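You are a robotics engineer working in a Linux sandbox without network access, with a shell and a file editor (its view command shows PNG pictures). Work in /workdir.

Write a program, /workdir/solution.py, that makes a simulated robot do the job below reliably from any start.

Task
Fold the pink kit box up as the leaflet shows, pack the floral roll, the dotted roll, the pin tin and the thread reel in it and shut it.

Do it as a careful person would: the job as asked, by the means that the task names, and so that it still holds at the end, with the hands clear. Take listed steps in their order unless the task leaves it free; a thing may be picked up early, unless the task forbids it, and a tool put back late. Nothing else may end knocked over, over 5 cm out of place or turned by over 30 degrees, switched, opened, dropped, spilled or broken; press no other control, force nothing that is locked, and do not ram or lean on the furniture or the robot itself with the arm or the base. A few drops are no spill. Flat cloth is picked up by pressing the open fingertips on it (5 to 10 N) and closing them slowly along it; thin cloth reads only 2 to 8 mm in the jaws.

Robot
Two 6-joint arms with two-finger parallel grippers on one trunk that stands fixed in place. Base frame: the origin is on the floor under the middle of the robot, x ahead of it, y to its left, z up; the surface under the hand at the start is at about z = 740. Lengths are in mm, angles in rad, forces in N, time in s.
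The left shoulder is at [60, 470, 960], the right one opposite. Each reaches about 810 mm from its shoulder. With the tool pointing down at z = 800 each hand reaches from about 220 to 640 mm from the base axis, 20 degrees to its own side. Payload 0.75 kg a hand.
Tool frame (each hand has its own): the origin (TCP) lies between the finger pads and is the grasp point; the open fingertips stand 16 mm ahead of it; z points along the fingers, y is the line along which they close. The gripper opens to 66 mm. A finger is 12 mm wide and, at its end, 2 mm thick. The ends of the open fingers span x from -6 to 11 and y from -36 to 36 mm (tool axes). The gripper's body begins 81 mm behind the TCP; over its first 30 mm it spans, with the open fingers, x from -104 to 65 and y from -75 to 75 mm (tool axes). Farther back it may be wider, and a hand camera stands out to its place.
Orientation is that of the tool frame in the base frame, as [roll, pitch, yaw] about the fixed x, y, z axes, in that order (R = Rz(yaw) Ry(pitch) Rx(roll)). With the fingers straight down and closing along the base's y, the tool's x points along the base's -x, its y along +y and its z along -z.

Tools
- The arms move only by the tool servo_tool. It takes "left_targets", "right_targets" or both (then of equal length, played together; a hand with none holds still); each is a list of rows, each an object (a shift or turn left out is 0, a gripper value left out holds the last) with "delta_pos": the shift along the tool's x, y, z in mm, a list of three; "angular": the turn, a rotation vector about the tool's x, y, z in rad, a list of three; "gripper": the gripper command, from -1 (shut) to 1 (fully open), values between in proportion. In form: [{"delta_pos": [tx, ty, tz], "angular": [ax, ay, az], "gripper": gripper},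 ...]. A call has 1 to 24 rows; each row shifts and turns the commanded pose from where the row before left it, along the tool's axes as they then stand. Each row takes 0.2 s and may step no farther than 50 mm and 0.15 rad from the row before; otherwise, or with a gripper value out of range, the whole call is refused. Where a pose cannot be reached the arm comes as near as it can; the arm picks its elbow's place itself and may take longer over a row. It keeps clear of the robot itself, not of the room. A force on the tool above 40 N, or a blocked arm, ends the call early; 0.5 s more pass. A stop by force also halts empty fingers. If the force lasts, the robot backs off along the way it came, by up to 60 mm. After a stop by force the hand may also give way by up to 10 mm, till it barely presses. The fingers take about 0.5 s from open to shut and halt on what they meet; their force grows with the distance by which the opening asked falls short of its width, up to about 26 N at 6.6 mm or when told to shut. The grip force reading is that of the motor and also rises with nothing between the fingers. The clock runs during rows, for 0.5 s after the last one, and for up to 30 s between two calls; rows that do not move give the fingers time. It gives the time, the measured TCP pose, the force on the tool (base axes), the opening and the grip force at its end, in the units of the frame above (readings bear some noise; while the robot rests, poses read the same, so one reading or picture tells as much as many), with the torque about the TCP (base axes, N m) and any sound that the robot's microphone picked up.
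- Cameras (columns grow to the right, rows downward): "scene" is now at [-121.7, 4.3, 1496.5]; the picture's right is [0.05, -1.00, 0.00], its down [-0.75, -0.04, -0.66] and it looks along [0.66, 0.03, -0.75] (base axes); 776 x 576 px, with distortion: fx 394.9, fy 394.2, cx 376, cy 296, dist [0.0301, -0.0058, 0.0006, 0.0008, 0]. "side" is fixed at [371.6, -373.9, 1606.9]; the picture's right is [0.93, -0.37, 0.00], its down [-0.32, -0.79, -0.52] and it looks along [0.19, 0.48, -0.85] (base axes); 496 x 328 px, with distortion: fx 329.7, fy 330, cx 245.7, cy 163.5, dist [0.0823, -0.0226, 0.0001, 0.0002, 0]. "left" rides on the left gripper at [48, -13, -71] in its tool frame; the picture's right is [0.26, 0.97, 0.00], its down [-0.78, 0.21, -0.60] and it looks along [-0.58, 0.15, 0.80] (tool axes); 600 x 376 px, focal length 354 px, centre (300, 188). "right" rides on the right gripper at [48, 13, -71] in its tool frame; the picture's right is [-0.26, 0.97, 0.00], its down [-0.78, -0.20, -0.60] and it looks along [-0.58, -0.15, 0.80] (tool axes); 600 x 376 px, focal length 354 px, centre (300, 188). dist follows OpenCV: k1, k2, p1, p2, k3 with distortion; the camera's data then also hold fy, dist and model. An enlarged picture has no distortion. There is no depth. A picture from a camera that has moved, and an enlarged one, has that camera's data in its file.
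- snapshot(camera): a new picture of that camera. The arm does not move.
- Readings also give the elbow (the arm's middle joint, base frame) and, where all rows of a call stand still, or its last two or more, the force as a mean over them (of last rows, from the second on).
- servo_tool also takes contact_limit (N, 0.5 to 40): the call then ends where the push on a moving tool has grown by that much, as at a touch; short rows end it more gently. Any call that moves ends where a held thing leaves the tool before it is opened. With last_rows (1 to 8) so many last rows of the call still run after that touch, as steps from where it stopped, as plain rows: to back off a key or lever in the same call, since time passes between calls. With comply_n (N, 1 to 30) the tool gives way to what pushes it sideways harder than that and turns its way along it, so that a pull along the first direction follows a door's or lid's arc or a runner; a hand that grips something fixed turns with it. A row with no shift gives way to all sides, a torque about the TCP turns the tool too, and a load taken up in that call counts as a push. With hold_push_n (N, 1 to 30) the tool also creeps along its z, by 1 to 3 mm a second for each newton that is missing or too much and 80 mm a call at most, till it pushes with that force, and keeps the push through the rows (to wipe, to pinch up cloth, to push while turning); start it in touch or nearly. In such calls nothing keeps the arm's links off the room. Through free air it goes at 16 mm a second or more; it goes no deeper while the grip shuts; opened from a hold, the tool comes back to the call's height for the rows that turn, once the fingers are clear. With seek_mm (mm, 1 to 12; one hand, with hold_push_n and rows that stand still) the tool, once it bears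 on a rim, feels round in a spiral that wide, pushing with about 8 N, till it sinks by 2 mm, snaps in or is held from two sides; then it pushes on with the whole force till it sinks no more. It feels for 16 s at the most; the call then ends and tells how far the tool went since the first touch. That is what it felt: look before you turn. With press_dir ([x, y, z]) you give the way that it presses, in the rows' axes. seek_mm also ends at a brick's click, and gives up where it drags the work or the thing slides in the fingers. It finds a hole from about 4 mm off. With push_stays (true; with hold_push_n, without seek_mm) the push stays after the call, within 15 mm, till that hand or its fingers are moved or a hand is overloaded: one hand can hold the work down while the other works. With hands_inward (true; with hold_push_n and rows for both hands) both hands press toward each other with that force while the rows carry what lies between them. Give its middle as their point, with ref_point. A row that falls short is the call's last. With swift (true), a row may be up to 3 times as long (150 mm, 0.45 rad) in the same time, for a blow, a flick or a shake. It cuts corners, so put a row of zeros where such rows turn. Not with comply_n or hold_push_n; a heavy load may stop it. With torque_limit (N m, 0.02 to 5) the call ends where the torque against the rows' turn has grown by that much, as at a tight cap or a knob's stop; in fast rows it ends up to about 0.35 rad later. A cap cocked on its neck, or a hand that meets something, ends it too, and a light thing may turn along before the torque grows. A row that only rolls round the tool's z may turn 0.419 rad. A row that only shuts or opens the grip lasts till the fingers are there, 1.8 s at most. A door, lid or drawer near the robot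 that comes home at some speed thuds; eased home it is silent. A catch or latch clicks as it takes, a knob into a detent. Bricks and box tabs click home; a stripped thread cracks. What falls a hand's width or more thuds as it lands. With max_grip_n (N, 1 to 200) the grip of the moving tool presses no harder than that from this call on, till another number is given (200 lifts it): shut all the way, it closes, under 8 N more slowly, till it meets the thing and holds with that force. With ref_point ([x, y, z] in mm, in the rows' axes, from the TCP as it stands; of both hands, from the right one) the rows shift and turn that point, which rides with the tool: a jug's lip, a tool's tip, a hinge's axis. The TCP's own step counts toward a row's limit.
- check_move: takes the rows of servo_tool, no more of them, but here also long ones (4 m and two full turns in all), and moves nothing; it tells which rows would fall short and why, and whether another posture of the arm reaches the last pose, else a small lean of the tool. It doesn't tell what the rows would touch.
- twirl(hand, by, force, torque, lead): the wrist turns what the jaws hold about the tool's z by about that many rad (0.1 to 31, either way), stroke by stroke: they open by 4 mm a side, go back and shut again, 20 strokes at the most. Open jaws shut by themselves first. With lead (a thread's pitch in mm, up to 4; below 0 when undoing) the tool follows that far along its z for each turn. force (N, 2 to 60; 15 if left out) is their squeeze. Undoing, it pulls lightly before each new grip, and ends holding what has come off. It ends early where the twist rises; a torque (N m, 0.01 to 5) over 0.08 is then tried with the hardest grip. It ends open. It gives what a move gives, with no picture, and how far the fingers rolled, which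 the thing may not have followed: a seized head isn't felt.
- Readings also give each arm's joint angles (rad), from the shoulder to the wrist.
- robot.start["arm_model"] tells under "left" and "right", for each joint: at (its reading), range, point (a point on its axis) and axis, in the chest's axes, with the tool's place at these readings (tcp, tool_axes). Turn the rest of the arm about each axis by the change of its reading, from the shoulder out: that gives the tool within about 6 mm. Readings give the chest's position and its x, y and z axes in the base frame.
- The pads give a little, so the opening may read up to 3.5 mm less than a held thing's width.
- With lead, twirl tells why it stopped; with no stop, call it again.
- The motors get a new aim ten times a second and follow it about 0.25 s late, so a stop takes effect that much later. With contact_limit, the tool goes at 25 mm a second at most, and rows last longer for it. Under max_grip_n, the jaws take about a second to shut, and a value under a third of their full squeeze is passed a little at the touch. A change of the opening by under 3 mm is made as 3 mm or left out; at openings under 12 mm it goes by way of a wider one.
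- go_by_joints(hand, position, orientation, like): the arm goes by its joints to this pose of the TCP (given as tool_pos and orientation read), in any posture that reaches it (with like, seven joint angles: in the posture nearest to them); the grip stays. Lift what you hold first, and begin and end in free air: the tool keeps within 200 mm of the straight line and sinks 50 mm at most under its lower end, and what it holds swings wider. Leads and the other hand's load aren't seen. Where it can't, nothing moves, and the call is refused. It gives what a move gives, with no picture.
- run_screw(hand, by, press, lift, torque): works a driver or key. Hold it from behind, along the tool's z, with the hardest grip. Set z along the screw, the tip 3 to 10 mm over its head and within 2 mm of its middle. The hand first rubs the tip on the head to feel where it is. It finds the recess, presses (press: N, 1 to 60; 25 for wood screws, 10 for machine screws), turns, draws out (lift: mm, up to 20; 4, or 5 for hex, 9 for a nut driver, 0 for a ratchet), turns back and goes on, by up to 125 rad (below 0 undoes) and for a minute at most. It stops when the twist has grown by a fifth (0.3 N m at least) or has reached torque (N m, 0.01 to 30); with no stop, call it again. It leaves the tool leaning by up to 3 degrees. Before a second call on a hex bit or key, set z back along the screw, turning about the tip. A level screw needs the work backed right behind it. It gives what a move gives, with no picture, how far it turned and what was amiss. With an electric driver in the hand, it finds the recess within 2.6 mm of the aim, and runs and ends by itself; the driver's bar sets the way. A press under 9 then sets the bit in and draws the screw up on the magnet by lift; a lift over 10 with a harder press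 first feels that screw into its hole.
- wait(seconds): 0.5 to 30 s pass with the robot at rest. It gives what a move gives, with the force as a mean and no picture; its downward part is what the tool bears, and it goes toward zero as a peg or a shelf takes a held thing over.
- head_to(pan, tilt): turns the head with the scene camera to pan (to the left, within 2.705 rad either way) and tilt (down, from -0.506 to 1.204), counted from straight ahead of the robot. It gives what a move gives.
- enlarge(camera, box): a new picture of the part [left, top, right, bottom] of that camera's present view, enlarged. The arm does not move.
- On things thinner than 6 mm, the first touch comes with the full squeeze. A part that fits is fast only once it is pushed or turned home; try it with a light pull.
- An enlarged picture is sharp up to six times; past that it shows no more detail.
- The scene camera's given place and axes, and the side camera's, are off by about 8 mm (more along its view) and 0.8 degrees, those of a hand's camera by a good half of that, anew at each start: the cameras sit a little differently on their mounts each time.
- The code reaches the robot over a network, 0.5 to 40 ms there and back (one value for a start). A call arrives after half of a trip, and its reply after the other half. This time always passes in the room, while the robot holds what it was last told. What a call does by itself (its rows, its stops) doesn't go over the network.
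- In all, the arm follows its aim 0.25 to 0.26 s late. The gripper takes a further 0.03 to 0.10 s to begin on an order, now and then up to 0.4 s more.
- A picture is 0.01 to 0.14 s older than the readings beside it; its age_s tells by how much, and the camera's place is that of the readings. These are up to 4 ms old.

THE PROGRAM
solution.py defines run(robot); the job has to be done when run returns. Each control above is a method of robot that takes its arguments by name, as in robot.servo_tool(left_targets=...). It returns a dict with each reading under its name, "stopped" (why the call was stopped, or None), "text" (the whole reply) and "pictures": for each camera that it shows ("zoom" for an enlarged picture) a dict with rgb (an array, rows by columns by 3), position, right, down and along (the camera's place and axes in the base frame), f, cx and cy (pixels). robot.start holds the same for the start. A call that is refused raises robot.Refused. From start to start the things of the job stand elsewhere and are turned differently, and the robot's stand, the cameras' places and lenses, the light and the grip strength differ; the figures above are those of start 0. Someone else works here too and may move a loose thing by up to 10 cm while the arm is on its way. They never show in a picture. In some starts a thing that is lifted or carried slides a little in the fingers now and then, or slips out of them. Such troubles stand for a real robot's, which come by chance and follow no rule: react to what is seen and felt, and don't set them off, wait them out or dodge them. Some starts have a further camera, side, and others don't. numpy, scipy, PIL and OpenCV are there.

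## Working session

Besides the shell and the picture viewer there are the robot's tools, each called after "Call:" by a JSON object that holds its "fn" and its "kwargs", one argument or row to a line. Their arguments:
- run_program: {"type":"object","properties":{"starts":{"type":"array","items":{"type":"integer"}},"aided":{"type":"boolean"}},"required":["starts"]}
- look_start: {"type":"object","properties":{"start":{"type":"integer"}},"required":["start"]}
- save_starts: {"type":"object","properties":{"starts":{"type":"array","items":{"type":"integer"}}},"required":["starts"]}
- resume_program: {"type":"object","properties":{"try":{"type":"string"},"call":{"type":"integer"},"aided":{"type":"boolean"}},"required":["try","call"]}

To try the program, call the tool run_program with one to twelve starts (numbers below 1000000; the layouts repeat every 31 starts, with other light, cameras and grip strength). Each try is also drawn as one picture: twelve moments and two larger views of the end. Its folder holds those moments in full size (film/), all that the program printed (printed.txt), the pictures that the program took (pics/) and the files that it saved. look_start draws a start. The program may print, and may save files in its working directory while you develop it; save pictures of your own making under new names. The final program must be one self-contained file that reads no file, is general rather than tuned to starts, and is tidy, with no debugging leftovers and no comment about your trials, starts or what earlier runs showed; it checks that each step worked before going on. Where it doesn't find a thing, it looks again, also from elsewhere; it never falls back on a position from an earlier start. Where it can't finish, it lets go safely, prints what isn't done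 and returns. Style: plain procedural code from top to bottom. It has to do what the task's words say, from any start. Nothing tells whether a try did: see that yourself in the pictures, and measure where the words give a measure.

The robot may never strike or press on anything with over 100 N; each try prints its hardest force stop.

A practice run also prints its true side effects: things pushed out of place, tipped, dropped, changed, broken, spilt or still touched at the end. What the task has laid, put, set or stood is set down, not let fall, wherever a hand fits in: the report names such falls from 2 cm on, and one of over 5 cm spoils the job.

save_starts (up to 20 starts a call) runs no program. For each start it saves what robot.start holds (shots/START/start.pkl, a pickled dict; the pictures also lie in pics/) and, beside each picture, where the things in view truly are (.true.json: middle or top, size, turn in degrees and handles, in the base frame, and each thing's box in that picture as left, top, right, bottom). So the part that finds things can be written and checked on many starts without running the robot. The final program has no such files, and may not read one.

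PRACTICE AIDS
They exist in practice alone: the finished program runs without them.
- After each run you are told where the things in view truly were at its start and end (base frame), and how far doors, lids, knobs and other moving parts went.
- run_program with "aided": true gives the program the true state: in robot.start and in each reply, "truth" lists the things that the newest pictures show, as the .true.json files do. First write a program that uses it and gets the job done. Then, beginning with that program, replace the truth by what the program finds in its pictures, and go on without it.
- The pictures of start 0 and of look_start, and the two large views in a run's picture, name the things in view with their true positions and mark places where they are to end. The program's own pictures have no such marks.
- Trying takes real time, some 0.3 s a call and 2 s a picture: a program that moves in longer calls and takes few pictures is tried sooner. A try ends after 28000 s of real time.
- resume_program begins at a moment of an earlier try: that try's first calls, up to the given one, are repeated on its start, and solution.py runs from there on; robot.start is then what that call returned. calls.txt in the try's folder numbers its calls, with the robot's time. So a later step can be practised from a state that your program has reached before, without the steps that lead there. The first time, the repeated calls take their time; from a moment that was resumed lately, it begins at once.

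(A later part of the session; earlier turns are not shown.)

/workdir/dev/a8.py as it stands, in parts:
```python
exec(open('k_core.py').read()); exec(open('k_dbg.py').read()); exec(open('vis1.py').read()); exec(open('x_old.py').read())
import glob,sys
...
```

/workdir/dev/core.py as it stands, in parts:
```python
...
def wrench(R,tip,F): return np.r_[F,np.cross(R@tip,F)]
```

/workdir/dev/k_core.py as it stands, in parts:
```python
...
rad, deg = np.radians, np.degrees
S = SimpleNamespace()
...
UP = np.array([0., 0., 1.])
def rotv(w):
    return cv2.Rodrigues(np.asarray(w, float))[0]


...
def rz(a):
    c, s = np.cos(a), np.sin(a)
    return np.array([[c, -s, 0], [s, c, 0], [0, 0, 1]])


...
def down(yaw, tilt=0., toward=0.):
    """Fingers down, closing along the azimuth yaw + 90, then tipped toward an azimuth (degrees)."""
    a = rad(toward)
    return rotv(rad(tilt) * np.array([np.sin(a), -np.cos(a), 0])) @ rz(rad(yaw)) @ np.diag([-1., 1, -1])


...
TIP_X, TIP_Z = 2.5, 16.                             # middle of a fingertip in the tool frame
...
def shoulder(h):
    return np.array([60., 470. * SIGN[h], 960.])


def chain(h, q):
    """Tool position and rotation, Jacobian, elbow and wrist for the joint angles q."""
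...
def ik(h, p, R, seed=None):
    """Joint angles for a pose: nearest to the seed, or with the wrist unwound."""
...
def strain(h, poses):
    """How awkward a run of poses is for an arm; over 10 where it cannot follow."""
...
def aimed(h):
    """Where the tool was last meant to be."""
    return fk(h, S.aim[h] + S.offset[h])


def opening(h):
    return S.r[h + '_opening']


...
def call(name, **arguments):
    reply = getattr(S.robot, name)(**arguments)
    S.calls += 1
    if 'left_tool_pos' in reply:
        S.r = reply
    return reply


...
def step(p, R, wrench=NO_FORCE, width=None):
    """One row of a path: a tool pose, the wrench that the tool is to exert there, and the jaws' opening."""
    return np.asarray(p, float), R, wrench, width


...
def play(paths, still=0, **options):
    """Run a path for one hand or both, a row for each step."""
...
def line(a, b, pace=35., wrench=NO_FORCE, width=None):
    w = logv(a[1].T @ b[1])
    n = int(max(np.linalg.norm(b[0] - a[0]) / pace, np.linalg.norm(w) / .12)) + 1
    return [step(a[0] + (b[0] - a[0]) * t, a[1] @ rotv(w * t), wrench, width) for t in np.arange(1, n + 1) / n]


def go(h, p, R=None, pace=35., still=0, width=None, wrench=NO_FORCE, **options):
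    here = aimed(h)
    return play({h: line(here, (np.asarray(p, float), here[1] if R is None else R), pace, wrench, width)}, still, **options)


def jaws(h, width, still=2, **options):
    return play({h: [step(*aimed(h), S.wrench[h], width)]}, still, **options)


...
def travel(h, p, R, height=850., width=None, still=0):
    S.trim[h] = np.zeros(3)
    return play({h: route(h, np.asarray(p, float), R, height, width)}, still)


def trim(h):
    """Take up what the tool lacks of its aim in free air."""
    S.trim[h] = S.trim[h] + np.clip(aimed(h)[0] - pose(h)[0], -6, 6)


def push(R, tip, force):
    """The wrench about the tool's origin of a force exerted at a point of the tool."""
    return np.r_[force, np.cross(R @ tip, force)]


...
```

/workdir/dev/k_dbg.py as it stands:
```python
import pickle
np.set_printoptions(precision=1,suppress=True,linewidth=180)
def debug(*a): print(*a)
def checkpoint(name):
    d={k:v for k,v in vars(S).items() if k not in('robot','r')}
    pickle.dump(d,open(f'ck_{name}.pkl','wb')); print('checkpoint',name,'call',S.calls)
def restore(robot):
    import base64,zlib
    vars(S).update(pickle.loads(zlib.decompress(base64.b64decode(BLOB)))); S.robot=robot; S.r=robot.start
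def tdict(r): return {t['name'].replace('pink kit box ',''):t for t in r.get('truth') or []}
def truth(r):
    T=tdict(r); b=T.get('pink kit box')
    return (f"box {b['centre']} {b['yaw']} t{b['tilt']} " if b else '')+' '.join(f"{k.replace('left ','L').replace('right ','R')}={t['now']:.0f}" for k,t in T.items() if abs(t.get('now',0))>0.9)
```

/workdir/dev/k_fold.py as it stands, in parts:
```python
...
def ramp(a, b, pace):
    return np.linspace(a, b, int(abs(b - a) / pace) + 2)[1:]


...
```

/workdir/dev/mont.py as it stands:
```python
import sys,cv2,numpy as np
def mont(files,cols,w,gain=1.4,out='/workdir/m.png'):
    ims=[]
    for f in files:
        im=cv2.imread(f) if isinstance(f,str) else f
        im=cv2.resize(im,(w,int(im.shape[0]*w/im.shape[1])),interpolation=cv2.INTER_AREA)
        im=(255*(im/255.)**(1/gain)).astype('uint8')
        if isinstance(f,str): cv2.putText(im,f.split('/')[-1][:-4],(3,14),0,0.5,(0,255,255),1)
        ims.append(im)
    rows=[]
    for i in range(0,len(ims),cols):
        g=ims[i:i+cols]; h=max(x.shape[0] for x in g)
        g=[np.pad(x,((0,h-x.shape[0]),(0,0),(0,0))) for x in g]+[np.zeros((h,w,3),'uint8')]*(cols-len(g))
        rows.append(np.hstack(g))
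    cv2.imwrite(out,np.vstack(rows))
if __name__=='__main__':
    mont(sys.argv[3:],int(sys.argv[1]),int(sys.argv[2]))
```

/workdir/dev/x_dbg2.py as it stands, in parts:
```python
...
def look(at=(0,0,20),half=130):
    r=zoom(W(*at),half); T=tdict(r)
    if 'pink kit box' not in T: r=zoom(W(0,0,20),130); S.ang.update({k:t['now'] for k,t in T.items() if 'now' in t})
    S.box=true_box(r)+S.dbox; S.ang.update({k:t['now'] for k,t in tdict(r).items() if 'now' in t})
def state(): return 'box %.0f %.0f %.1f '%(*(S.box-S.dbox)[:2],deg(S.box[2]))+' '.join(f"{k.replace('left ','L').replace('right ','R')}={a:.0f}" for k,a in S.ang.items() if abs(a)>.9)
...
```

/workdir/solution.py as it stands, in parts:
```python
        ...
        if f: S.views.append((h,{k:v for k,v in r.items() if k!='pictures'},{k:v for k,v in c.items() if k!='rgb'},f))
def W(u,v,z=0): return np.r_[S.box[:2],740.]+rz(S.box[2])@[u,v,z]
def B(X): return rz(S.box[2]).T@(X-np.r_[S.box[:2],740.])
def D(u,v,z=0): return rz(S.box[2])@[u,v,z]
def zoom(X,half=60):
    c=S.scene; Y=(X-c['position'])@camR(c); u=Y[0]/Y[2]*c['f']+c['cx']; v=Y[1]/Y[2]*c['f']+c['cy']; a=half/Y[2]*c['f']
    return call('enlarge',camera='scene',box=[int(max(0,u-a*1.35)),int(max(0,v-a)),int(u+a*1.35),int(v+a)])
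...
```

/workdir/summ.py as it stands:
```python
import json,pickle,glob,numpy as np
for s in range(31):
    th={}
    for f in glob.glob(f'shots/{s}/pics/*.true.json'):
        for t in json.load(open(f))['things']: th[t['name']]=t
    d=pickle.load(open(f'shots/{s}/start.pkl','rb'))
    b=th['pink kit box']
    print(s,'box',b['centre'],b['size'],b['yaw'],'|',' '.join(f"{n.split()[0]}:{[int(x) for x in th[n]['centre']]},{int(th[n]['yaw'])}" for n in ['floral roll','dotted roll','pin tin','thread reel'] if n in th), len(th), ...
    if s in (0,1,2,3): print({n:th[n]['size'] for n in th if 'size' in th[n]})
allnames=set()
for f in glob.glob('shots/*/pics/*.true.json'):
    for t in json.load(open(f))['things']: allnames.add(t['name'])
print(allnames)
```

```bash
cd /workdir; ls runs/032_start23 runs/032_start23/film; cp runs/032_start23/ck_sides.pkl dev/; ls start0/pics; python3 summ.py
```

```text
runs/032_start23:
calls.txt
ck_sides.pkl
film
film.png
pics
printed.txt
solution.py

runs/032_start23/film:
00_64s.png
01_76s.png
02_90s.png
03_103s.png
04_117s.png
05_133s.png
06_142s.png
07_161s.png
08_180s.png
09_205s.png
10_229s.png
11_247s.png
000_left.json
000_left.png
000_right.json
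000_right.png
000_scene.json
000_scene.png
000_side.json
000_side.png
0 box [550.0, 267.0, 741.0] [203.0, 153.0, 3.0] 4.0 | floral:[587, -66, 754],-55 dotted:[597, -192, 754],-45 pin:[416, -183, 750],-107 thread:[486, -79, 757],-180 16 [0.1, -0.0, 960.3] ['scene', 'right', 'left', 'side']
{'pink kit box': [203.0, 153.0, 3.0], 'floral roll': [36.0, 100.0, 28.0], 'pink kit box inside': [176.0, 116.0], 'dotted roll': [36.0, 100.0, 28.0], 'pin tin': [40.0, 58.0, 20.0], 'thread reel': [32.0, 32.0, 34.0]}
1 box [367.0, 251.0, 741.0] [203.0, 153.0, 3.0] -10.0 | floral:[446, -67, 754],-73 dotted:[370, -201, 754],104 pin:[260, -169, 750],-126 thread:[338, -105, 757],168 16 [0.1, 0.3, 960.1] ['scene', 'right', 'left', 'side']
{'pink kit box': [203.0, 153.0, 3.0], 'floral roll': [36.0, 100.0, 28.0], 'pink kit box inside': [176.0, 116.0], 'dotted roll': [36.0, 100.0, 28.0], 'pin tin': [40.0, 58.0, 20.0], 'thread reel': [32.0, 32.0, 34.0]}
2 box [394.0, 224.0, 741.0] [203.0, 153.0, 3.0] -71.0 | floral:[510, -2, 754],-66 dotted:[464, -139, 754],97 pin:[331, -125, 750],-96 thread:[316, -40, 757],-166 16 [0.1, -0.1, 959.9] ['scene', 'right', 'left', 'side']
{'pink kit box': [203.0, 153.0, 3.0], 'floral roll': [36.0, 100.0, 28.0], 'pink kit box inside': [176.0, 116.0], 'dotted roll': [36.0, 100.0, 28.0], 'pin tin': [40.0, 58.0, 20.0], 'thread reel': [32.0, 32.0, 34.0]}
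3 box [360.0, 323.0, 741.0] [203.0, 153.0, 3.0] 35.0 | floral:[445, -17, 754],-75 dotted:[451, -133, 754],59 pin:[262, -133, 750],-83 thread:[307, -38, 757],-148 16 [-0.1, -0.0, 960.1] ['scene', 'right', 'left', 'side']
{'pink kit box': [203.0, 153.0, 3.0], 'floral roll': [36.0, 100.0, 28.0], 'pink kit box inside': [176.0, 116.0], 'dotted roll': [36.0, 100.0, 28.0], 'pin tin': [40.0, 58.0, 20.0], 'thread reel': [32.0, 32.0, 34.0]}
4 box [506.0, 218.0, 741.0] [203.0, 153.0, 3.0] 0.0 | floral:[567, -110, 754],72 dotted:[536, -186, 754],96 pin:[434, -146, 750],-99 thread:[371, -64, 757],-149 16 [0.3, 0.1, 960.1] ['scene', 'right', 'left', 'side']
5 box [313.0, 300.0, 741.0] [203.0, 153.0, 3.0] -81.0 | floral:[422, 34, 754],33 dotted:[392, -101, 754],8 pin:[288, -53, 750],-113 thread:[277, 33, 757],-157 16 [-0.1, 0.0, 960.0] ['scene', 'right', 'left', 'side']
6 box [337.0, 288.0, 741.0] [203.0, 153.0, 3.0] -66.0 | floral:[377, 52, 754],144 dotted:[492, -29, 754],-15 pin:[269, -93, 750],-95 thread:[270, 18, 757],170 16 [0.2, -0.1, 960.0] ['scene', 'right', 'left', 'side']
7 box [537.0, 308.0, 741.0] [203.0, 153.0, 3.0] -23.0 | floral:[563, 17, 754],86 dotted:[606, -72, 754],-69 pin:[454, -50, 750],-114 thread:[446, 27, 757],-173 13 [0.0, -0.2, 960.0] ['scene', 'right', 'left', 'side']
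8 box [320.0, 413.0, 741.0] [203.0, 153.0, 3.0] 18.0 | floral:[435, 94, 754],66 dotted:[485, -51, 754],-147 pin:[325, -7, 750],-87 thread:[321, 75, 757],166 16 [-0.1, -0.2, 960.0] ['scene', 'right', 'left', 'side']
9 box [508.0, 176.0, 741.0] [203.0, 153.0, 3.0] 8.0 | floral:[560, -101, 754],-148 dotted:[489, -249, 754],28 pin:[390, -250, 750],-112 thread:[392, -118, 757],177 14 [-0.1, -0.2, 959.9] ['scene', 'right', 'left', 'side']
10 box [435.0, 302.0, 741.0] [203.0, 153.0, 3.0] -14.0 | floral:[483, 47, 754],-84 dotted:[530, -42, 754],-56 pin:[329, -100, 750],-71 thread:[360, -1, 757],-174 16 [-0.0, 0.1, 959.9] ['scene', 'right', 'left', 'side']
11 box [376.0, 364.0, 741.0] [203.0, 153.0, 3.0] -57.0 | floral:[481, 45, 754],134 dotted:[496, -62, 754],-81 pin:[331, -64, 750],-93 thread:[384, 36, 757],166 16 [0.0, 0.1, 959.9] ['scene', 'right', 'left', 'side']
12 box [446.0, 244.0, 741.0] [203.0, 153.0, 3.0] 41.0 | floral:[453, -50, 754],-172 dotted:[500, -195, 754],-12 pin:[316, -161, 750],-93 thread:[369, -98, 757],-139 16 [0.0, 0.0, 960.1] ['scene', 'right', 'left', 'side']
13 box [369.0, 365.0, 741.0] [203.0, 153.0, 3.0] 26.0 | floral:[374, 53, 754],-21 dotted:[494, -83, 754],122 pin:[319, -97, 750],-84 thread:[296, 2, 757],-148 16 [0.0, -0.1, 960.0] ['scene', 'right', 'left', 'side']
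14 box [453.0, 217.0, 741.0] [203.0, 153.0, 3.0] 26.0 | floral:[466, -114, 754],-122 dotted:[519, -252, 754],-66 pin:[310, -195, 750],-103 thread:[372, -101, 757],172 16 [0.0, 0.1, 959.8] ['scene', 'right', 'left', 'side']
15 box [334.0, 178.0, 741.0] [203.0, 153.0, 3.0] 23.0 | floral:[436, -90, 754],105 dotted:[411, -192, 754],-160 pin:[274, -190, 750],-102 thread:[286, -54, 757],-148 16 [-0.1, -0.1, 960.2] ['scene', 'right', 'left', 'side']
16 box [422.0, 283.0, 741.0] [203.0, 153.0, 3.0] 45.0 | floral:[492, 46, 754],80 dotted:[443, -94, 754],2 pin:[296, -82, 750],-90 thread:[335, -6, 757],179 16 [0.2, 0.1, 960.0] ['scene', 'right', 'left', 'side']
17 box [339.0, 295.0, 741.0] [203.0, 153.0, 3.0] -19.0 | floral:[448, 28, 754],-97 dotted:[428, -77, 754],6 pin:[329, -104, 750],-64 thread:[261, -6, 757],-179 16 [0.1, -0.1, 960.0] ['scene', 'right', 'left', 'side']
18 box [384.0, 213.0, 741.0] [203.0, 153.0, 3.0] 9.0 | floral:[419, -18, 754],-70 dotted:[469, -130, 754],-56 pin:[337, -97, 750],-97 thread:[272, -6, 757],-178 16 [0.0, 0.1, 960.1] ['scene', 'right', 'left', 'side']
19 box [421.0, 248.0, 741.0] [203.0, 153.0, 3.0] 176.0 | floral:[430, -85, 754],-90 dotted:[406, -200, 754],-73 pin:[293, -168, 750],-84 thread:[273, -78, 757],157 16 [0.1, 0.0, 959.9] ['scene', 'right', 'left', 'side']
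20 box [461.0, 159.0, 741.0] [203.0, 153.0, 3.0] 21.0 | floral:[464, -100, 754],104 dotted:[496, -190, 754],113 pin:[337, -172, 750],-108 thread:[351, -105, 757],171 16 [0.1, 0.0, 960.2] ['scene', 'right', 'left', 'side']
21 box [330.0, 330.0, 741.0] [203.0, 153.0, 3.0] -93.0 | floral:[461, 79, 754],151 dotted:[428, -51, 754],-93 pin:[298, 6, 750],-91 thread:[276, 87, 757],-153 16 [0.1, 0.2, 959.9] ['scene', 'right', 'left', 'side']
22 box [385.0, 256.0, 741.0] [203.0, 153.0, 3.0] -42.0 | floral:[491, -41, 754],-83 dotted:[450, -130, 754],-140 pin:[322, -108, 750],-99 thread:[324, -22, 757],172 16 [0.2, 0.1, 959.9] ['scene', 'right', 'left', 'side']
23 box [433.0, 218.0, 741.0] [203.0, 153.0, 3.0] -5.0 | floral:[382, -68, 754],-16 dotted:[484, -190, 754],75 pin:[279, -169, 750],-100 thread:[299, -107, 757],174 14 [0.2, 0.0, 960.0] ['scene', 'right', 'left', 'side']
24 box [453.0, 213.0, 741.0] [203.0, 153.0, 3.0] 21.0 | floral:[535, -123, 754],173 dotted:[524, -224, 754],-102 pin:[334, -192, 750],-83 thread:[376, -117, 757],-141 16 [0.0, 0.1, 960.1] ['scene', 'right', 'left', 'side']
25 box [401.0, 349.0, 741.0] [203.0, 153.0, 3.0] 39.0 | floral:[451, 29, 754],105 dotted:[453, -93, 754],30 pin:[286, -88, 750],-112 thread:[269, 32, 757],-156 16 [-0.1, 0.0, 960.1] ['scene', 'right', 'left', 'side']
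26 box [449.0, 350.0, 741.0] [203.0, 153.0, 3.0] -1.0 | floral:[552, 23, 754],-109 dotted:[558, -90, 754],7 pin:[441, -81, 750],-121 thread:[432, 37, 757],174 16 [0.1, 0.1, 959.8] ['scene', 'right', 'left', 'side']
27 box [315.0, 170.0, 741.0] [203.0, 153.0, 3.0] -102.0 | floral:[422, -86, 754],93 dotted:[441, -198, 754],52 pin:[305, -154, 750],-84 thread:[305, -61, 757],176 16 [0.1, 0.0, 959.9] ['scene', 'right', 'left', 'side']
28 box [407.0, 340.0, 741.0] [203.0, 153.0, 3.0] -93.0 | floral:[470, 33, 754],46 dotted:[471, -60, 754],83 pin:[362, -104, 750],-74 thread:[320, -5, 757],-151 16 [0.1, -0.0, 960.0] ['scene', 'right', 'left', 'side']
29 box [396.0, 364.0, 741.0] [203.0, 153.0, 3.0] -167.0 | floral:[475, 19, 754],-80 dotted:[462, -72, 754],-52 pin:[312, -47, 750],-102 thread:[291, 24, 757],-159 16 [0.1, 0.0, 959.9] ['scene', 'right', 'left', 'side']
30 box [303.0, 237.0, 741.0] [203.0, 153.0, 3.0] -108.0 | floral:[481, -52, 754],36 dotted:[438, -201, 754],-54 pin:[324, -162, 750],-62 thread:[301, -93, 757],-173 16 [-0.1, 0.0, 960.0] ['scene', 'right', 'left', 'side']
{'pink kit box inside', 'pink kit box right side', 'floral roll', 'thread reel', 'pink kit box left front ear', 'pink kit box left lid wing', 'pink kit box lid', 'pink kit box right back ear', 'dotted roll', 'pin tin', 'pink kit box front wall', 'pink kit box wall top', 'pink kit box right front ear', 'pink kit box lid flap', 'pink kit box inner wall', 'pink kit box left side', 'pink kit box back wall', 'pink kit box', 'pink kit box left back ear', 'pink kit box right lid wing'}
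```

View /workdir/runs/032_start23/film.png

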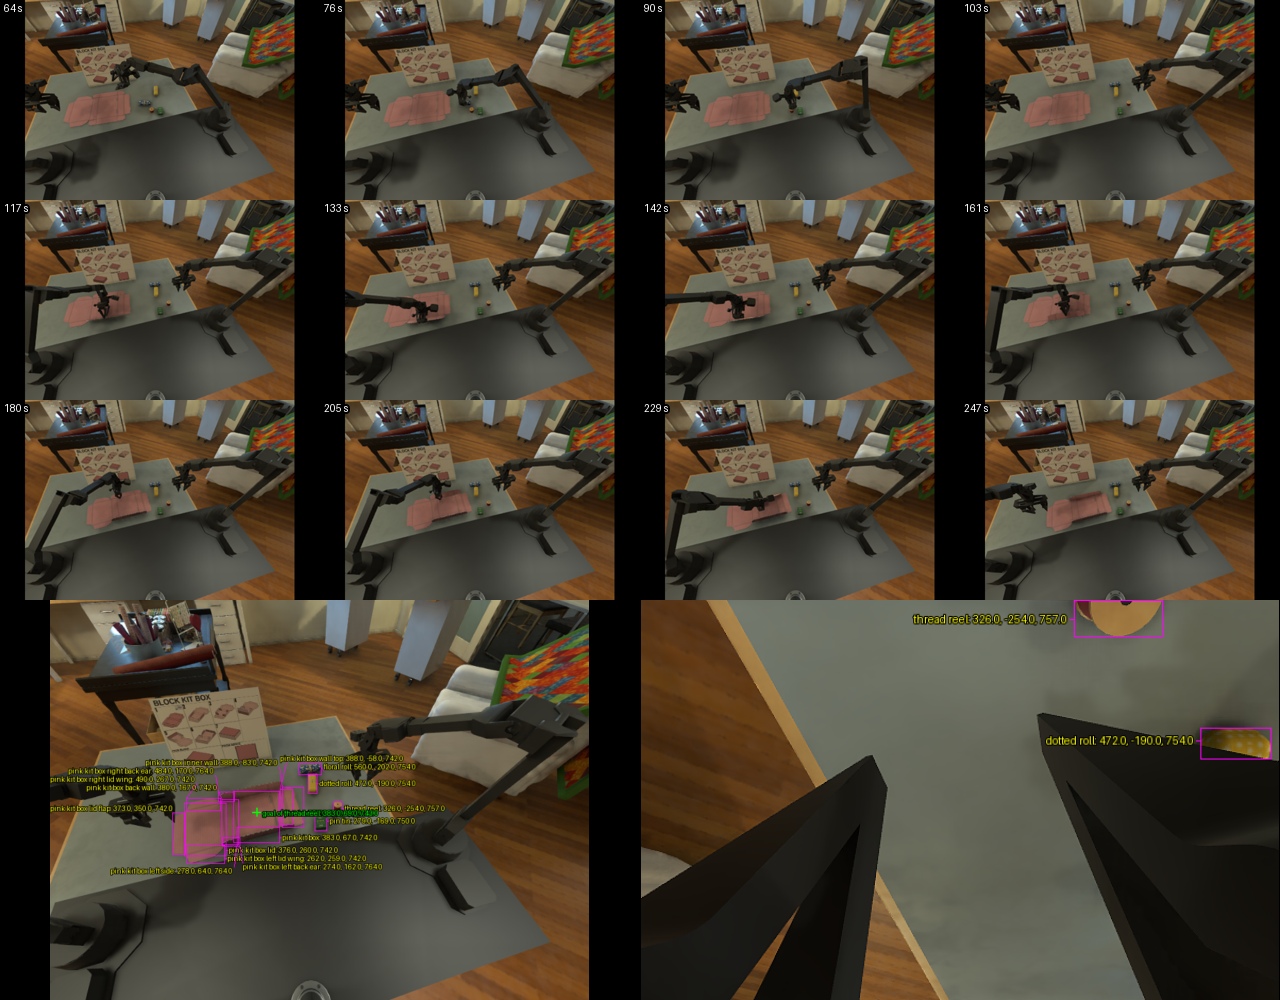

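```bash
cd /workdir/dev
cat > k_box.py <<'E'
# ---------------------------------------------------------------- the box

TABLE, CARD = 740., 3.


def mirrored(half):
    return half + [(-u, v) for u, v in half[::-1]]


def box_panels():
    """Each panel's parent, a point of its crease, its outward direction and its outline, all on the flat blank."""
    panels = {
        'base': (None, (0, 0), (0, 0), mirrored([(101.5, -76.5), (101.5, 76.5)])),
        'front wall': ('base', (0, -76.5), (0, -1), mirrored([(103, -76.5), (103, -121.5)])),
        'wall top': ('front wall', (0, -121.5), (0, -1), mirrored([(99.5, -121.5), (99.3, -128.4)])),
        'inner wall': ('wall top', (0, -128.4), (0, -1), mirrored([(99.3, -128.4), (97, -172.3), (75, -172.3), (73, -175), (40, -175), (38, -172.3)])),
        'back wall': ('base', (0, 76.5), (0, 1), mirrored([(102.3, 76.5), (102.3, 121.4)])),
        'lid': ('back wall', (0, 121.4), (0, 1), mirrored([(98.7, 121.4), (98.7, 264.7)])),
        'lid flap': ('lid', (0, 264.7), (0, 1), mirrored([(92.4, 264.7), (81, 301.5)]))}
    for name, s in (('left', -1), ('right', 1)):
        flip = lambda points: [(s * u, v) for u, v in points]
        panels[name + ' side'] = ('base', (s * 101.5, 0), (s, 0), flip([(101.5, -74.6), (147.2, -74.6), (147.2, 74.6), (101.5, 74.6)]))
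        panels[name + ' front ear'] = (name + ' side', (s * 125, -73.2), (0, -1),
                                       flip([(105.7, -73.2), (105.7, -132.5), (135.7, -132.5), (145.6, -112.5), (145.6, -73.2)]))
        panels[name + ' back ear'] = (name + ' side', (s * 125, 73.2), (0, 1),
                                      flip([(105.7, 73.2), (105.7, 126), (135.7, 126), (145.6, 106.5), (145.6, 73.2)]))
        panels[name + ' lid wing'] = ('lid', (s * 97.3, 207), (s, 0), flip([(97.3, 130), (105, 131), (120, 144.5), (135, 169), (135, 245), (97.3, 259)]))
    return panels


PANELS = box_panels()


def placed(name, box=None, angles=None):
    """Rotation and shift that take a panel from the flat blank (z = 0 in the card's middle) to where it is."""
    box, angles = S.box if box is None else box, S.ang if angles is None else angles
    parent, pivot, out, _ = PANELS[name]
    if parent is None:
        return rz(box[2]), np.array([box[0], box[1], TABLE + CARD / 2])
    R, t = placed(parent, box, angles)
    turn, pivot = rotv(rad(angles.get(name, 0)) * np.array([out[1], -out[0], 0.])), np.r_[pivot, 0.]
    return R @ turn, t + R @ (pivot - turn @ pivot)


def on(name, u, v, z=0., **_):
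    R, t = placed(name)
    return t + R @ [u, v, z]


def W(u, v, z=0.):
    """A point given along the base's axes, and above the table."""
    return np.r_[S.box[:2], TABLE] + rz(S.box[2]) @ [u, v, z]


def D(u, v, z=0.):
    return rz(S.box[2]) @ [u, v, z]
E
cat > k_two.py <<'E'
# ---------------------------------------------------------------- folding with two hands

TIP = np.array([TIP_X, 0, TIP_Z])
BALLS = np.array([[0, 0, 0, 16], [0, 0, -30, 28], [0, 0, -60, 38], [0, 55, -87, 27], [0, -55, -87, 27], [50, 0, -82, 22],
                  [-82, 0, -117, 36], [-40, 0, -115, 30], [0, 0, -120, 48], [0, 0, -165, 45], [0, 0, -205, 45]])


def other(h):
    return 'left' if h == 'right' else 'right'


def balls(h, p, R):
    """The hand and forearm as a set of balls."""
    e, w = chain(h, ik(h, p, R))[3:]
    return np.vstack([np.c_[p + BALLS[:, :3] @ R.T, BALLS[:, 3]], [np.r_[w + (e - w) * t, 42] for t in (.2, .4, .6)]])


def gap(h, mine, theirs):
    a, b = balls(h, *mine[:2]), balls(other(h), *theirs[:2])
    return np.min(np.linalg.norm(a[:, None, :3] - b[:, :3], axis=2) - a[:, 3:] - b[:, 3])


def pressing(at, R, force):
    return step(at - R @ TIP, R, push(R, TIP, -force * UP))


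def hold_down(h, at, lean, toward, width=0, force=22.):
    """Press the card on the table with the fingertips. They point along the azimuth toward and close across it."""
    R = down(toward, lean, toward)
    at = at + UP * 5 * np.sin(rad(lean))
    debug('hold strain %.1f' % strain(h, [pressing(at, R, 0)]))
    travel(h, *pressing(at + 8 * UP, R, 0)[:2], height=860, width=width, still=1)
    trim(h)
    play({h: [pressing(at + 3 * UP, R, 0)] + [pressing(at, R, f) for f in np.linspace(0, force, 5)]}, 1)


def lift_off(h, rise=90):
    p, R = aimed(h)
    play({h: [step(p, R, S.wrench[h] * k) for k in (.6, .3, 0)] + line((p, R), (p + rise * UP, R), 20)})


def finger_corners(R, back):
    """Corners of the shut fingers' cross section, so far behind their tip."""
    return np.array([[x * (5 + .34 * back), y * (2.55 + .42 * back), -back] for x in (1, -1) for y in (1, -1)]) @ R.T


def ear_path(name, R, angles):
    """The shut fingers lead an ear round its crease."""
    _, (u, v), (_, out), _ = PANELS[name]
    u, path = np.sign(u) * (101.5 + 32), []
    for a in angles:
        F, t = placed(name, angles={**S.ang, name: a})
        reach = np.max(np.vstack([finger_corners(R, 0), finger_corners(R, 12)]) @ F[:, 2])
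        tip = t + F @ [u, v + out * 33, -CARD / 2 - reach]
        path.append(step(tip - R @ TIP, R, push(R, TIP, 2 * F[:, 2])))
    return path


def turn_ear(h, name, goal, hold):
    start = S.ang.get(name, 0) - 28
    azimuth = deg(np.arctan2(*(W(*PANELS[name][1]) - shoulder(h))[1::-1]))
    options = [down(azimuth + yaw, lean, azimuth) for yaw in (0, 30, -30, 60, -60, 90, -90) for lean in (0, 10, 20, 30)]
    def cost(R):
        path = ear_path(name, R, np.linspace(start, goal, 6))
        return strain(h, path) + 3 * (1 + R[2, 2]) + max(0, 60 - min(gap(h, x, aimed(other(h))) for x in path)) / 10
    R = min(options, key=cost)
    debug(name, 'cost %.1f lean %.0f' % (cost(R), deg(np.arccos(-R[2, 2]))))
    travel(h, *ear_path(name, R, [start])[0][:2], height=850, width=0, still=1)
    trim(h)
    play({h: ear_path(name, R, ramp(start, goal, 9))}, 1)
    call('wait', seconds=hold)
    peek(name)
    path = ear_path(name, R, ramp(goal, goal * .6 - 12, 10))
    play({h: path + line(path[-1], (path[-1][0] + 60 * UP, R), 20)})
E
python3 - <<'E'
s=open('x_old.py').read()
import re
s=s.replace("def W(u,v,z=0): return np.r_[S.box[:2],740.]+rz(S.box[2])@[u,v,z]\n","").replace("def D(u,v,z=0): return rz(S.box[2])@[u,v,z]\n","")
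open('x_old.py','w').write(s)
E
cat >> x_dbg2.py <<'E'
def peek(name):
    u,v=PANELS[name][1]; r=zoom(on(name,u,v),90); T=tdict(r); print('    peek',' '.join(f"{k}={t['now']:.0f}" for k,t in T.items() if abs(t.get('now',0))>.9), T.get('pink kit box',{}).get('centre'))
def lookall():
    for at in ((0,-100,20),(0,200,20),(0,20,20)): look(at,110)
    print(state())
E
cat > e25.py <<'E'
def run(robot):
    restore(robot); S.peek=1; yaw=deg(S.box[2])
    hold_down('left',W(0,62,3),30,yaw-70,width=50)
    for name,goal in (('left front ear',150),('right front ear',150)):
        turn_ear('right',name,goal,10); look((0,-60,20),130); print(state())
    lift_off('left'); travel('left',[330,330,900],down(0))
    hold_down('right',W(0,-50,3),30,yaw+70,width=50)
    for name,goal in (('left back ear',155),('right back ear',155)):
        turn_ear('left',name,goal,10); look((0,60,20),130); print(state())
    travel('left',[330,330,900],down(0)); lift_off('right'); travel('right',[330,-330,900],down(0)); lookall(); checkpoint('ears')
E
cat > b.sh <<'E'
#!/bin/sh
cd /workdir/dev; python3 build.py k_core.py k_dbg.py vis1.py x_old.py k_box.py k_fold.py k_move.py k_two.py x_dbg2.py "$@" && python3 -c "import ast;ast.parse(open('/workdir/solution.py').read())"
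E
chmod +x b.sh; ./b.sh e25.py ck_sides.pkl
```

```text
(no output)
```

Call:
{"fn": "resume_program", "kwargs": {
  "try": "runs/032_start23",
  "call": 119,
  "aided": true
}}

```text
start 23: the program ran to its end; ended at 358 s after 36 calls; force stops 0; side effects: none; picture: runs/033_start23/film.png
truly, at the start (base frame, mm): pink kit box middle [433.0, 218.0, 741.0], turned -5.0 degrees; floral roll middle [382.0, -68.0, 754.0], turned -16.0 degrees; pink kit box inside top [433.0, 220.0, 743.0], turned -5.0 degrees; dotted roll middle [484.0, -190.0, 754.0], turned 75.0 degrees; pin tin middle [279.0, -169.0, 750.0], turned -100.0 degrees; thread reel middle [299.0, -107.0, 757.0], turned 174.0 degrees; pink kit box left front ear middle [301.0, 127.0, 741.0], turned to -0.0 degrees (shut 90.0, open 0.0); pink kit box inner wall middle [421.0, 68.0, 741.0], turned to 0.0 degrees (shut 90.0, open 0.0); pink kit box left side middle [309.0, 228.0, 741.0], turned to 0.0 degrees (shut 90.0, open 0.0); pink kit box wall top middle [423.0, 94.0, 741.0], turned to -0.0 degrees (shut 90.0, open 0.0); pink kit box front wall middle [425.0, 119.0, 741.0], turned to -0.0 degrees (shut 90.0, open 0.0); pink kit box left back ear middle [317.0, 327.0, 741.0], turned to 0.0 degrees (shut 90.0, open 0.0); pink kit box right front ear middle [548.0, 107.0, 741.0], turned to -0.0 degrees (shut 90.0, open 0.0); pink kit box back wall middle [440.0, 317.0, 741.0], turned to -0.0 degrees (shut 90.0, open 0.0)
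truly, at the end (base frame, mm): pink kit box middle [391.0, 62.0, 742.0], turned 1.0 degrees; floral roll middle [560.0, -202.0, 754.0], turned 0.0 degrees; pink kit box inside top [391.0, 63.0, 743.0], turned 1.0 degrees; dotted roll middle [472.0, -190.0, 754.0], turned 76.0 degrees; pin tin middle [279.0, -169.0, 750.0], turned -100.0 degrees; thread reel middle [326.0, -254.0, 757.0], turned 173.0 degrees; pink kit box lid flap middle [385.0, 344.0, 742.0], turned to 0.0 degrees (shut 90.0, open 0.0); pink kit box left lid wing middle [273.0, 255.0, 742.0], turned to 0.1 degrees (shut 90.0, open 0.0); pink kit box lid middle [387.0, 255.0, 741.0], turned to 0.0 degrees (shut 90.0, open 0.0); pink kit box left back ear middle [287.0, 158.0, 764.0], turned to 7.2 degrees (shut 90.0, open 0.0); pink kit box back wall middle [389.0, 161.0, 742.0], turned to -0.0 degrees (shut 90.0, open 0.0); pink kit box right lid wing middle [501.0, 260.0, 742.0], turned to 0.1 degrees (shut 90.0, open 0.0); pink kit box right back ear middle [491.0, 162.0, 764.0], turned to 4.6 degrees (shut 90.0, open 0.0); pink kit box inner wall middle [394.0, -89.0, 743.0], turned to 0.2 degrees (shut 90.0, open 0.0); pink kit box left side middle [286.0, 59.0, 764.0], turned to 81.2 degrees (shut 90.0, open 0.0); pink kit box wall top middle [393.0, -63.0, 742.0], turned to -0.2 degrees (shut 90.0, open 0.0)
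truly, parts that move: pink kit box left front ear turns from 90 (shut) to 0 (open) degrees: -0 at the start, -5.2 to 1.6 on the way, 1 at the end; pink kit box inner wall turns from 90 (shut) to 0 (open) degrees: 0 at the start, 0 to 1.3 on the way, 0.2 at the end; pink kit box left side turns from 90 (shut) to 0 (open) degrees: 0 at the start, 0 to 136.9 on the way, 81.2 at the end; pink kit box wall top turns from 90 (shut) to 0 (open) degrees: -0 at the start, -0.2 to 1.4 on the way, -0.2 at the end; pink kit box front wall turns from 90 (shut) to 0 (open) degrees: -0 at the start, -0 to 1.3 on the way, 1.1 at the end; pink kit box left back ear turns from 90 (shut) to 0 (open) degrees: 0 at the start, -5.2 to 19.5 on the way, 7.2 at the end; pink kit box right front ear turns from 90 (shut) to 0 (open) degrees: -0 at the start, -7.1 to -0 on the way, -0.5 at the end; pink kit box back wall turns from 90 (shut) to 0 (open) degrees: -0 at the start, -5.4 to 0.1 on the way, -0 at the end
hold strain 1.5
left front ear cost 0.9 lean 30
    peek left front ear=2 left side=81 wall top=1 right side=82 inner wall=1 [382.0, 69.0, 741.0]
box 382 69 1.6 Lside=81 Lfront ear=2 wall top=1 inner wall=1 Rside=82
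right front ear cost 2.4 lean 30
    peek right side=82 left side=81 inner wall=1 [382.0, 69.0, 741.0]
box 382 69 1.7 Lside=81 Lfront ear=2 inner wall=1 Rside=82
hold strain 0.7
left back ear cost 1.2 lean 20
    peek left back ear=18 front wall=1 left side=108 back wall=-4 right side=82 [392.0, 61.0, 743.0]
box 392 61 1.0 Lside=81 Lback ear=7 Lfront ear=1 front wall=1 Rside=82
right back ear cost 3.5 lean 20
    peek front wall=1 right back ear=15 right side=107 left front ear=1 left side=81 back wall=-3 [391.0, 61.0, 742.0]
box 391 62 1.0 Lside=81 Lback ear=7 Lfront ear=1 front wall=1 Rside=82 Rback ear=5
box 391 62 1.0 Lside=81 Lback ear=7 Lfront ear=1 front wall=1 Rside=82 Rback ear=5
checkpoint ears call 155
```

```bash
cd /workdir; ls runs/033_start23/pics runs/033_start23/film; python3 dev/mont.py 2 640 $(ls runs/033_start23/pics/*zoom*.png | sed -n '1p;3p;5p;7p')
```

```text
runs/033_start23/film:
00_64s.png
01_76s.png
02_96s.png
03_110s.png
04_133s.png
05_150s.png
06_180s.png
07_205s.png
08_243s.png
09_272s.png
10_328s.png
11_358s.png

runs/033_start23/pics:
151_zoom.json
151_zoom.png
159_zoom.json
159_zoom.png
161_zoom.json
161_zoom.png
166_zoom.json
166_zoom.png
168_zoom.json
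168_zoom.png
177_zoom.json
177_zoom.png
180_zoom.json
180_zoom.png
185_zoom.json
185_zoom.png
187_zoom.json
187_zoom.png
191_zoom.json
191_zoom.png
192_zoom.json
192_zoom.png
193_zoom.json
193_zoom.png
```

View /workdir/m.png

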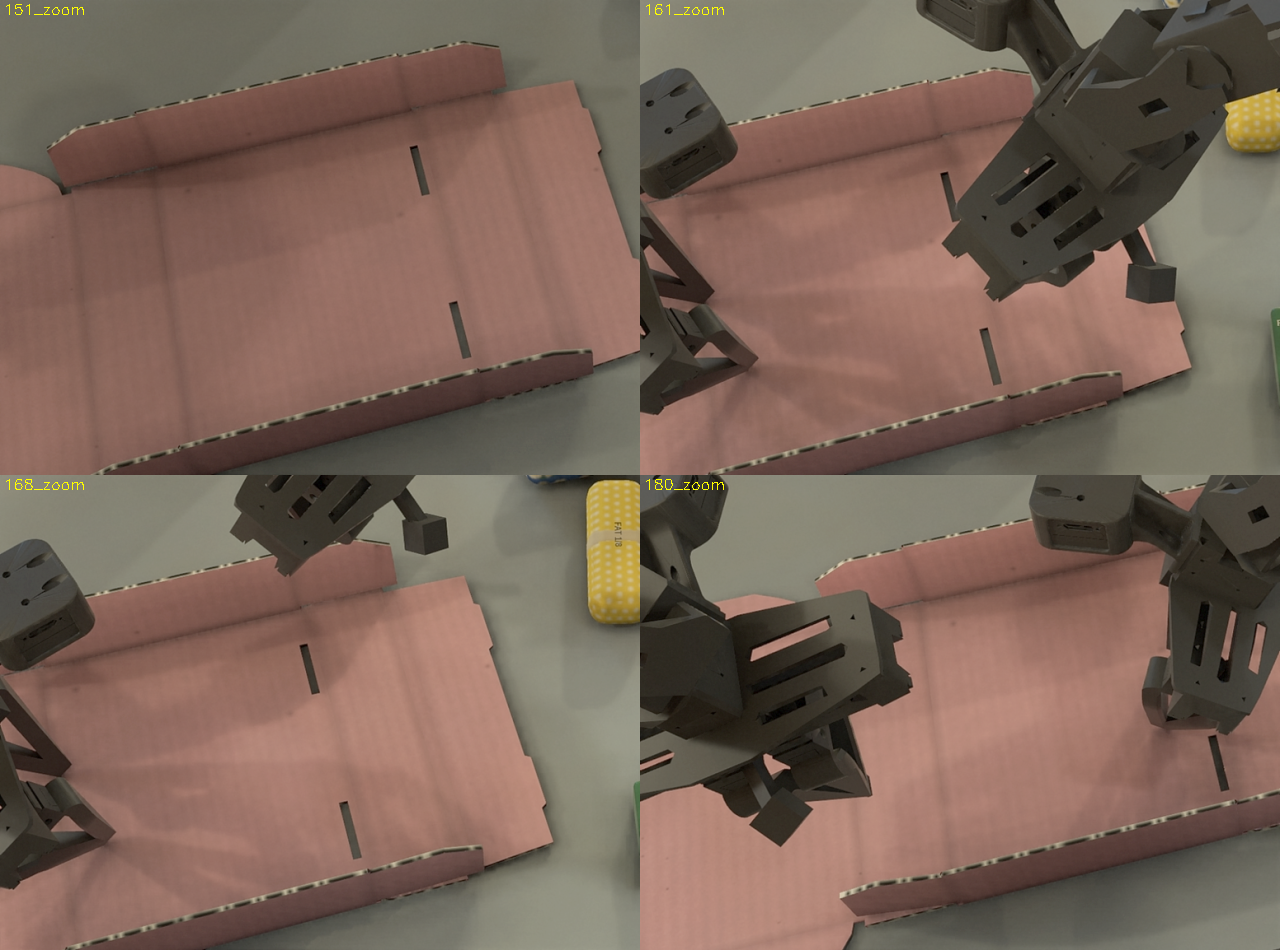

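```bash
cd /workdir/dev
python3 - <<'E'
s=open('k_two.py').read()
s=s.replace("u, path = np.sign(u) * (101.5 + 32), []","u, path = np.sign(u) * (101.5 + 25), []").replace("finger_corners(R, 12)]","finger_corners(R, 20)]")
s+='''

def side_grip(name, v, r, lean, flip):
    """The jaws across a raised side, r from its crease; the fingers lean along the wall."""
    F, t = placed(name)
    s = PANELS[name][2][0]
    z = F @ [-s * np.cos(rad(lean)), np.sin(rad(lean)), 0]
    y = flip * F[:, 2]
    R = np.stack([np.cross(y, z), y, z], 1)
    return t + F @ [s * (101.5 + r), v, 0] - R @ TIP, R


def clamp_side(h, name, v, lean, force=18.):
    cost, flip = min((strain(h, [side_grip(name, v, 20, lean, f)]), f) for f in (1, -1))
    debug('clamp strain %.1f' % cost)
    p, R = side_grip(name, v, 20, lean, flip)
    travel(h, *side_grip(name, v, 62, lean, flip), width=36)
    go(h, p, pace=14, still=1)
    trim(h)
    jaws(h, 0, 4, max_grip_n=200)
    debug('  w %.1f' % opening(h))
    play({h: [pressing(p + R @ TIP, R, f) for f in np.linspace(0, force, 4)]}, 1)


def unclamp(h):
    p, R = aimed(h)
    play({h: [step(p, R, S.wrench[h] * k) for k in (.5, 0)] + [step(p, R, width=36)] * 3 + line((p, R), (p + 70 * UP, R), 20)})
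'''
open('k_two.py','w').write(s)
E
cat > e25.py <<'E'
def run(robot):
    restore(robot); S.peek=1; yaw=deg(S.box[2])
    for side in ('left','right'):
        clamp_side('left',side+' side',35,-30)
        turn_ear('right',side+' front ear',150,10); unclamp('left'); travel('right',[330,-200,900],down(0)); travel('left',[330,330,900],down(0)); look((0,-30,20),130); print(state())
    for side in ('left','right'):
        clamp_side('right',side+' side',-35,35)
        turn_ear('left',side+' back ear',155,10); unclamp('right'); travel('right',[330,-200,900],down(0)); travel('left',[330,330,900],down(0)); look((0,30,20),130); print(state())
    lookall(); checkpoint('ears')
E
./b.sh e25.py ck_sides.pkl
```

```text
(no output)
```

Call:
{"fn": "resume_program", "kwargs": {
  "try": "runs/032_start23",
  "call": 119,
  "aided": true
}}

```text
start 23: the program ran to its end; ended at 404 s after 55 calls; force stops 0; side effects: none; picture: runs/034_start23/film.png
truly, at the start (base frame, mm): pink kit box middle [433.0, 218.0, 741.0], turned -5.0 degrees; floral roll middle [382.0, -68.0, 754.0], turned -16.0 degrees; pink kit box inside top [433.0, 220.0, 743.0], turned -5.0 degrees; dotted roll middle [484.0, -190.0, 754.0], turned 75.0 degrees; pin tin middle [279.0, -169.0, 750.0], turned -100.0 degrees; thread reel middle [299.0, -107.0, 757.0], turned 174.0 degrees; pink kit box left front ear middle [301.0, 127.0, 741.0], turned to -0.0 degrees (shut 90.0, open 0.0); pink kit box inner wall middle [421.0, 68.0, 741.0], turned to 0.0 degrees (shut 90.0, open 0.0); pink kit box left side middle [309.0, 228.0, 741.0], turned to 0.0 degrees (shut 90.0, open 0.0); pink kit box wall top middle [423.0, 94.0, 741.0], turned to -0.0 degrees (shut 90.0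, open 0.0); pink kit box front wall middle [425.0, 119.0, 741.0], turned to -0.0 degrees (shut 90.0, open 0.0); pink kit box left back ear middle [317.0, 327.0, 741.0], turned to 0.0 degrees (shut 90.0, open 0.0); pink kit box right front ear middle [548.0, 107.0, 741.0], turned to -0.0 degrees (shut 90.0, open 0.0); pink kit box back wall middle [440.0, 317.0, 741.0], turned to -0.0 degrees (shut 90.0, open 0.0)
truly, at the end (base frame, mm): pink kit box middle [396.0, 14.0, 742.0], turned 19.0 degrees; floral roll middle [560.0, -202.0, 754.0], turned 0.0 degrees; pink kit box inside top [395.0, 16.0, 743.0], turned 19.0 degrees; dotted roll middle [472.0, -190.0, 754.0], turned 76.0 degrees; pin tin middle [279.0, -169.0, 750.0], turned -100.0 degrees; thread reel middle [326.0, -254.0, 757.0], turned 173.0 degrees; pink kit box lid flap middle [303.0, 281.0, 742.0], turned to 0.0 degrees (shut 90.0, open 0.0); pink kit box left front ear middle [348.0, -84.0, 768.0], turned to 83.4 degrees (shut 90.0, open 0.0); pink kit box lid middle [332.0, 196.0, 741.0], turned to -0.0 degrees (shut 90.0, open 0.0); pink kit box right lid wing middle [439.0, 237.0, 742.0], turned to 0.1 degrees (shut 90.0, open 0.0); pink kit box inner wall middle [445.0, -128.0, 742.0], turned to -0.0 degrees (shut 90.0, open 0.0); pink kit box wall top middle [437.0, -104.0, 742.0], turned to -0.0 degrees (shut 90.0, open 0.0); pink kit box front wall middle [428.0, -80.0, 742.0], turned to -0.0 degrees (shut 90.0, open 0.0); pink kit box left side middle [297.0, -21.0, 764.0], turned to 81.1 degrees (shut 90.0, open 0.0); pink kit box left lid wing middle [223.0, 162.0, 742.0], turned to 0.0 degrees (shut 90.0, open 0.0); pink kit box right back ear middle [456.0, 134.0, 768.0], turned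 to 36.1 degrees (shut 90.0, open 0.0)
truly, parts that move: pink kit box left front ear turns from 90 (shut) to 0 (open) degrees: -0 at the start, -0.6 to 152.4 on the way, 83.4 at the end; pink kit box inner wall turns from 90 (shut) to 0 (open) degrees: 0 at the start, 0 to 0 on the way, -0 at the end; pink kit box left side turns from 90 (shut) to 0 (open) degrees: 0 at the start, 0 to 81.3 on the way, 81.1 at the end; pink kit box wall top turns from 90 (shut) to 0 (open) degrees: -0 at the start, -0 to -0 on the way, -0 at the end; pink kit box front wall turns from 90 (shut) to 0 (open) degrees: -0 at the start, -0 to 0.1 on the way, -0 at the end; pink kit box left back ear turns from 90 (shut) to 0 (open) degrees: 0 at the start, -0.7 to 155.4 on the way, 92.1 at the end; pink kit box right front ear turns from 90 (shut) to 0 (open) degrees: -0 at the start, -0.3 to 156.6 on the way, 77.2 at the end; pink kit box back wall turns from 90 (shut) to 0 (open) degrees: -0 at the start, -0.2 to 0.1 on the way, 0 at the end
clamp strain 0.9
  w 1.7
left front ear cost 2.9 lean 10
    peek left front ear=152 left side=80 right side=82 [385.0, 67.0, 741.0]
box 385 67 1.7 Lside=81 Lfront ear=91 Rside=82
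clamp strain 1.4
  w 1.7
right front ear cost 3.3 lean 30
    peek right front ear=156 right side=80 left front ear=91 [382.0, 67.0, 741.0]
box 382 67 1.6 Lside=81 Lfront ear=91 Rside=82
clamp strain 1.5
  w 1.7
left back ear cost 3.8 lean 20
    peek left back ear=155 left front ear=91 left side=80 right front ear=93 [384.0, 68.0, 742.0]
box 384 68 1.9 Lside=81 Lback ear=93 Lfront ear=83 Rside=82
clamp strain 10.2
  w 0.0
right back ear cost 1.0 lean 30
    peek right back ear=65 right side=61 right front ear=77 left front ear=83 [376.0, 14.0, 742.0]
box 396 14 18.7 Lside=81 Lback ear=93 Lfront ear=83 Rside=82 Rback ear=36
box 396 14 18.7 Lside=81 Lback ear=93 Lfront ear=83 Rside=82 Rback ear=36
checkpoint ears call 174
```

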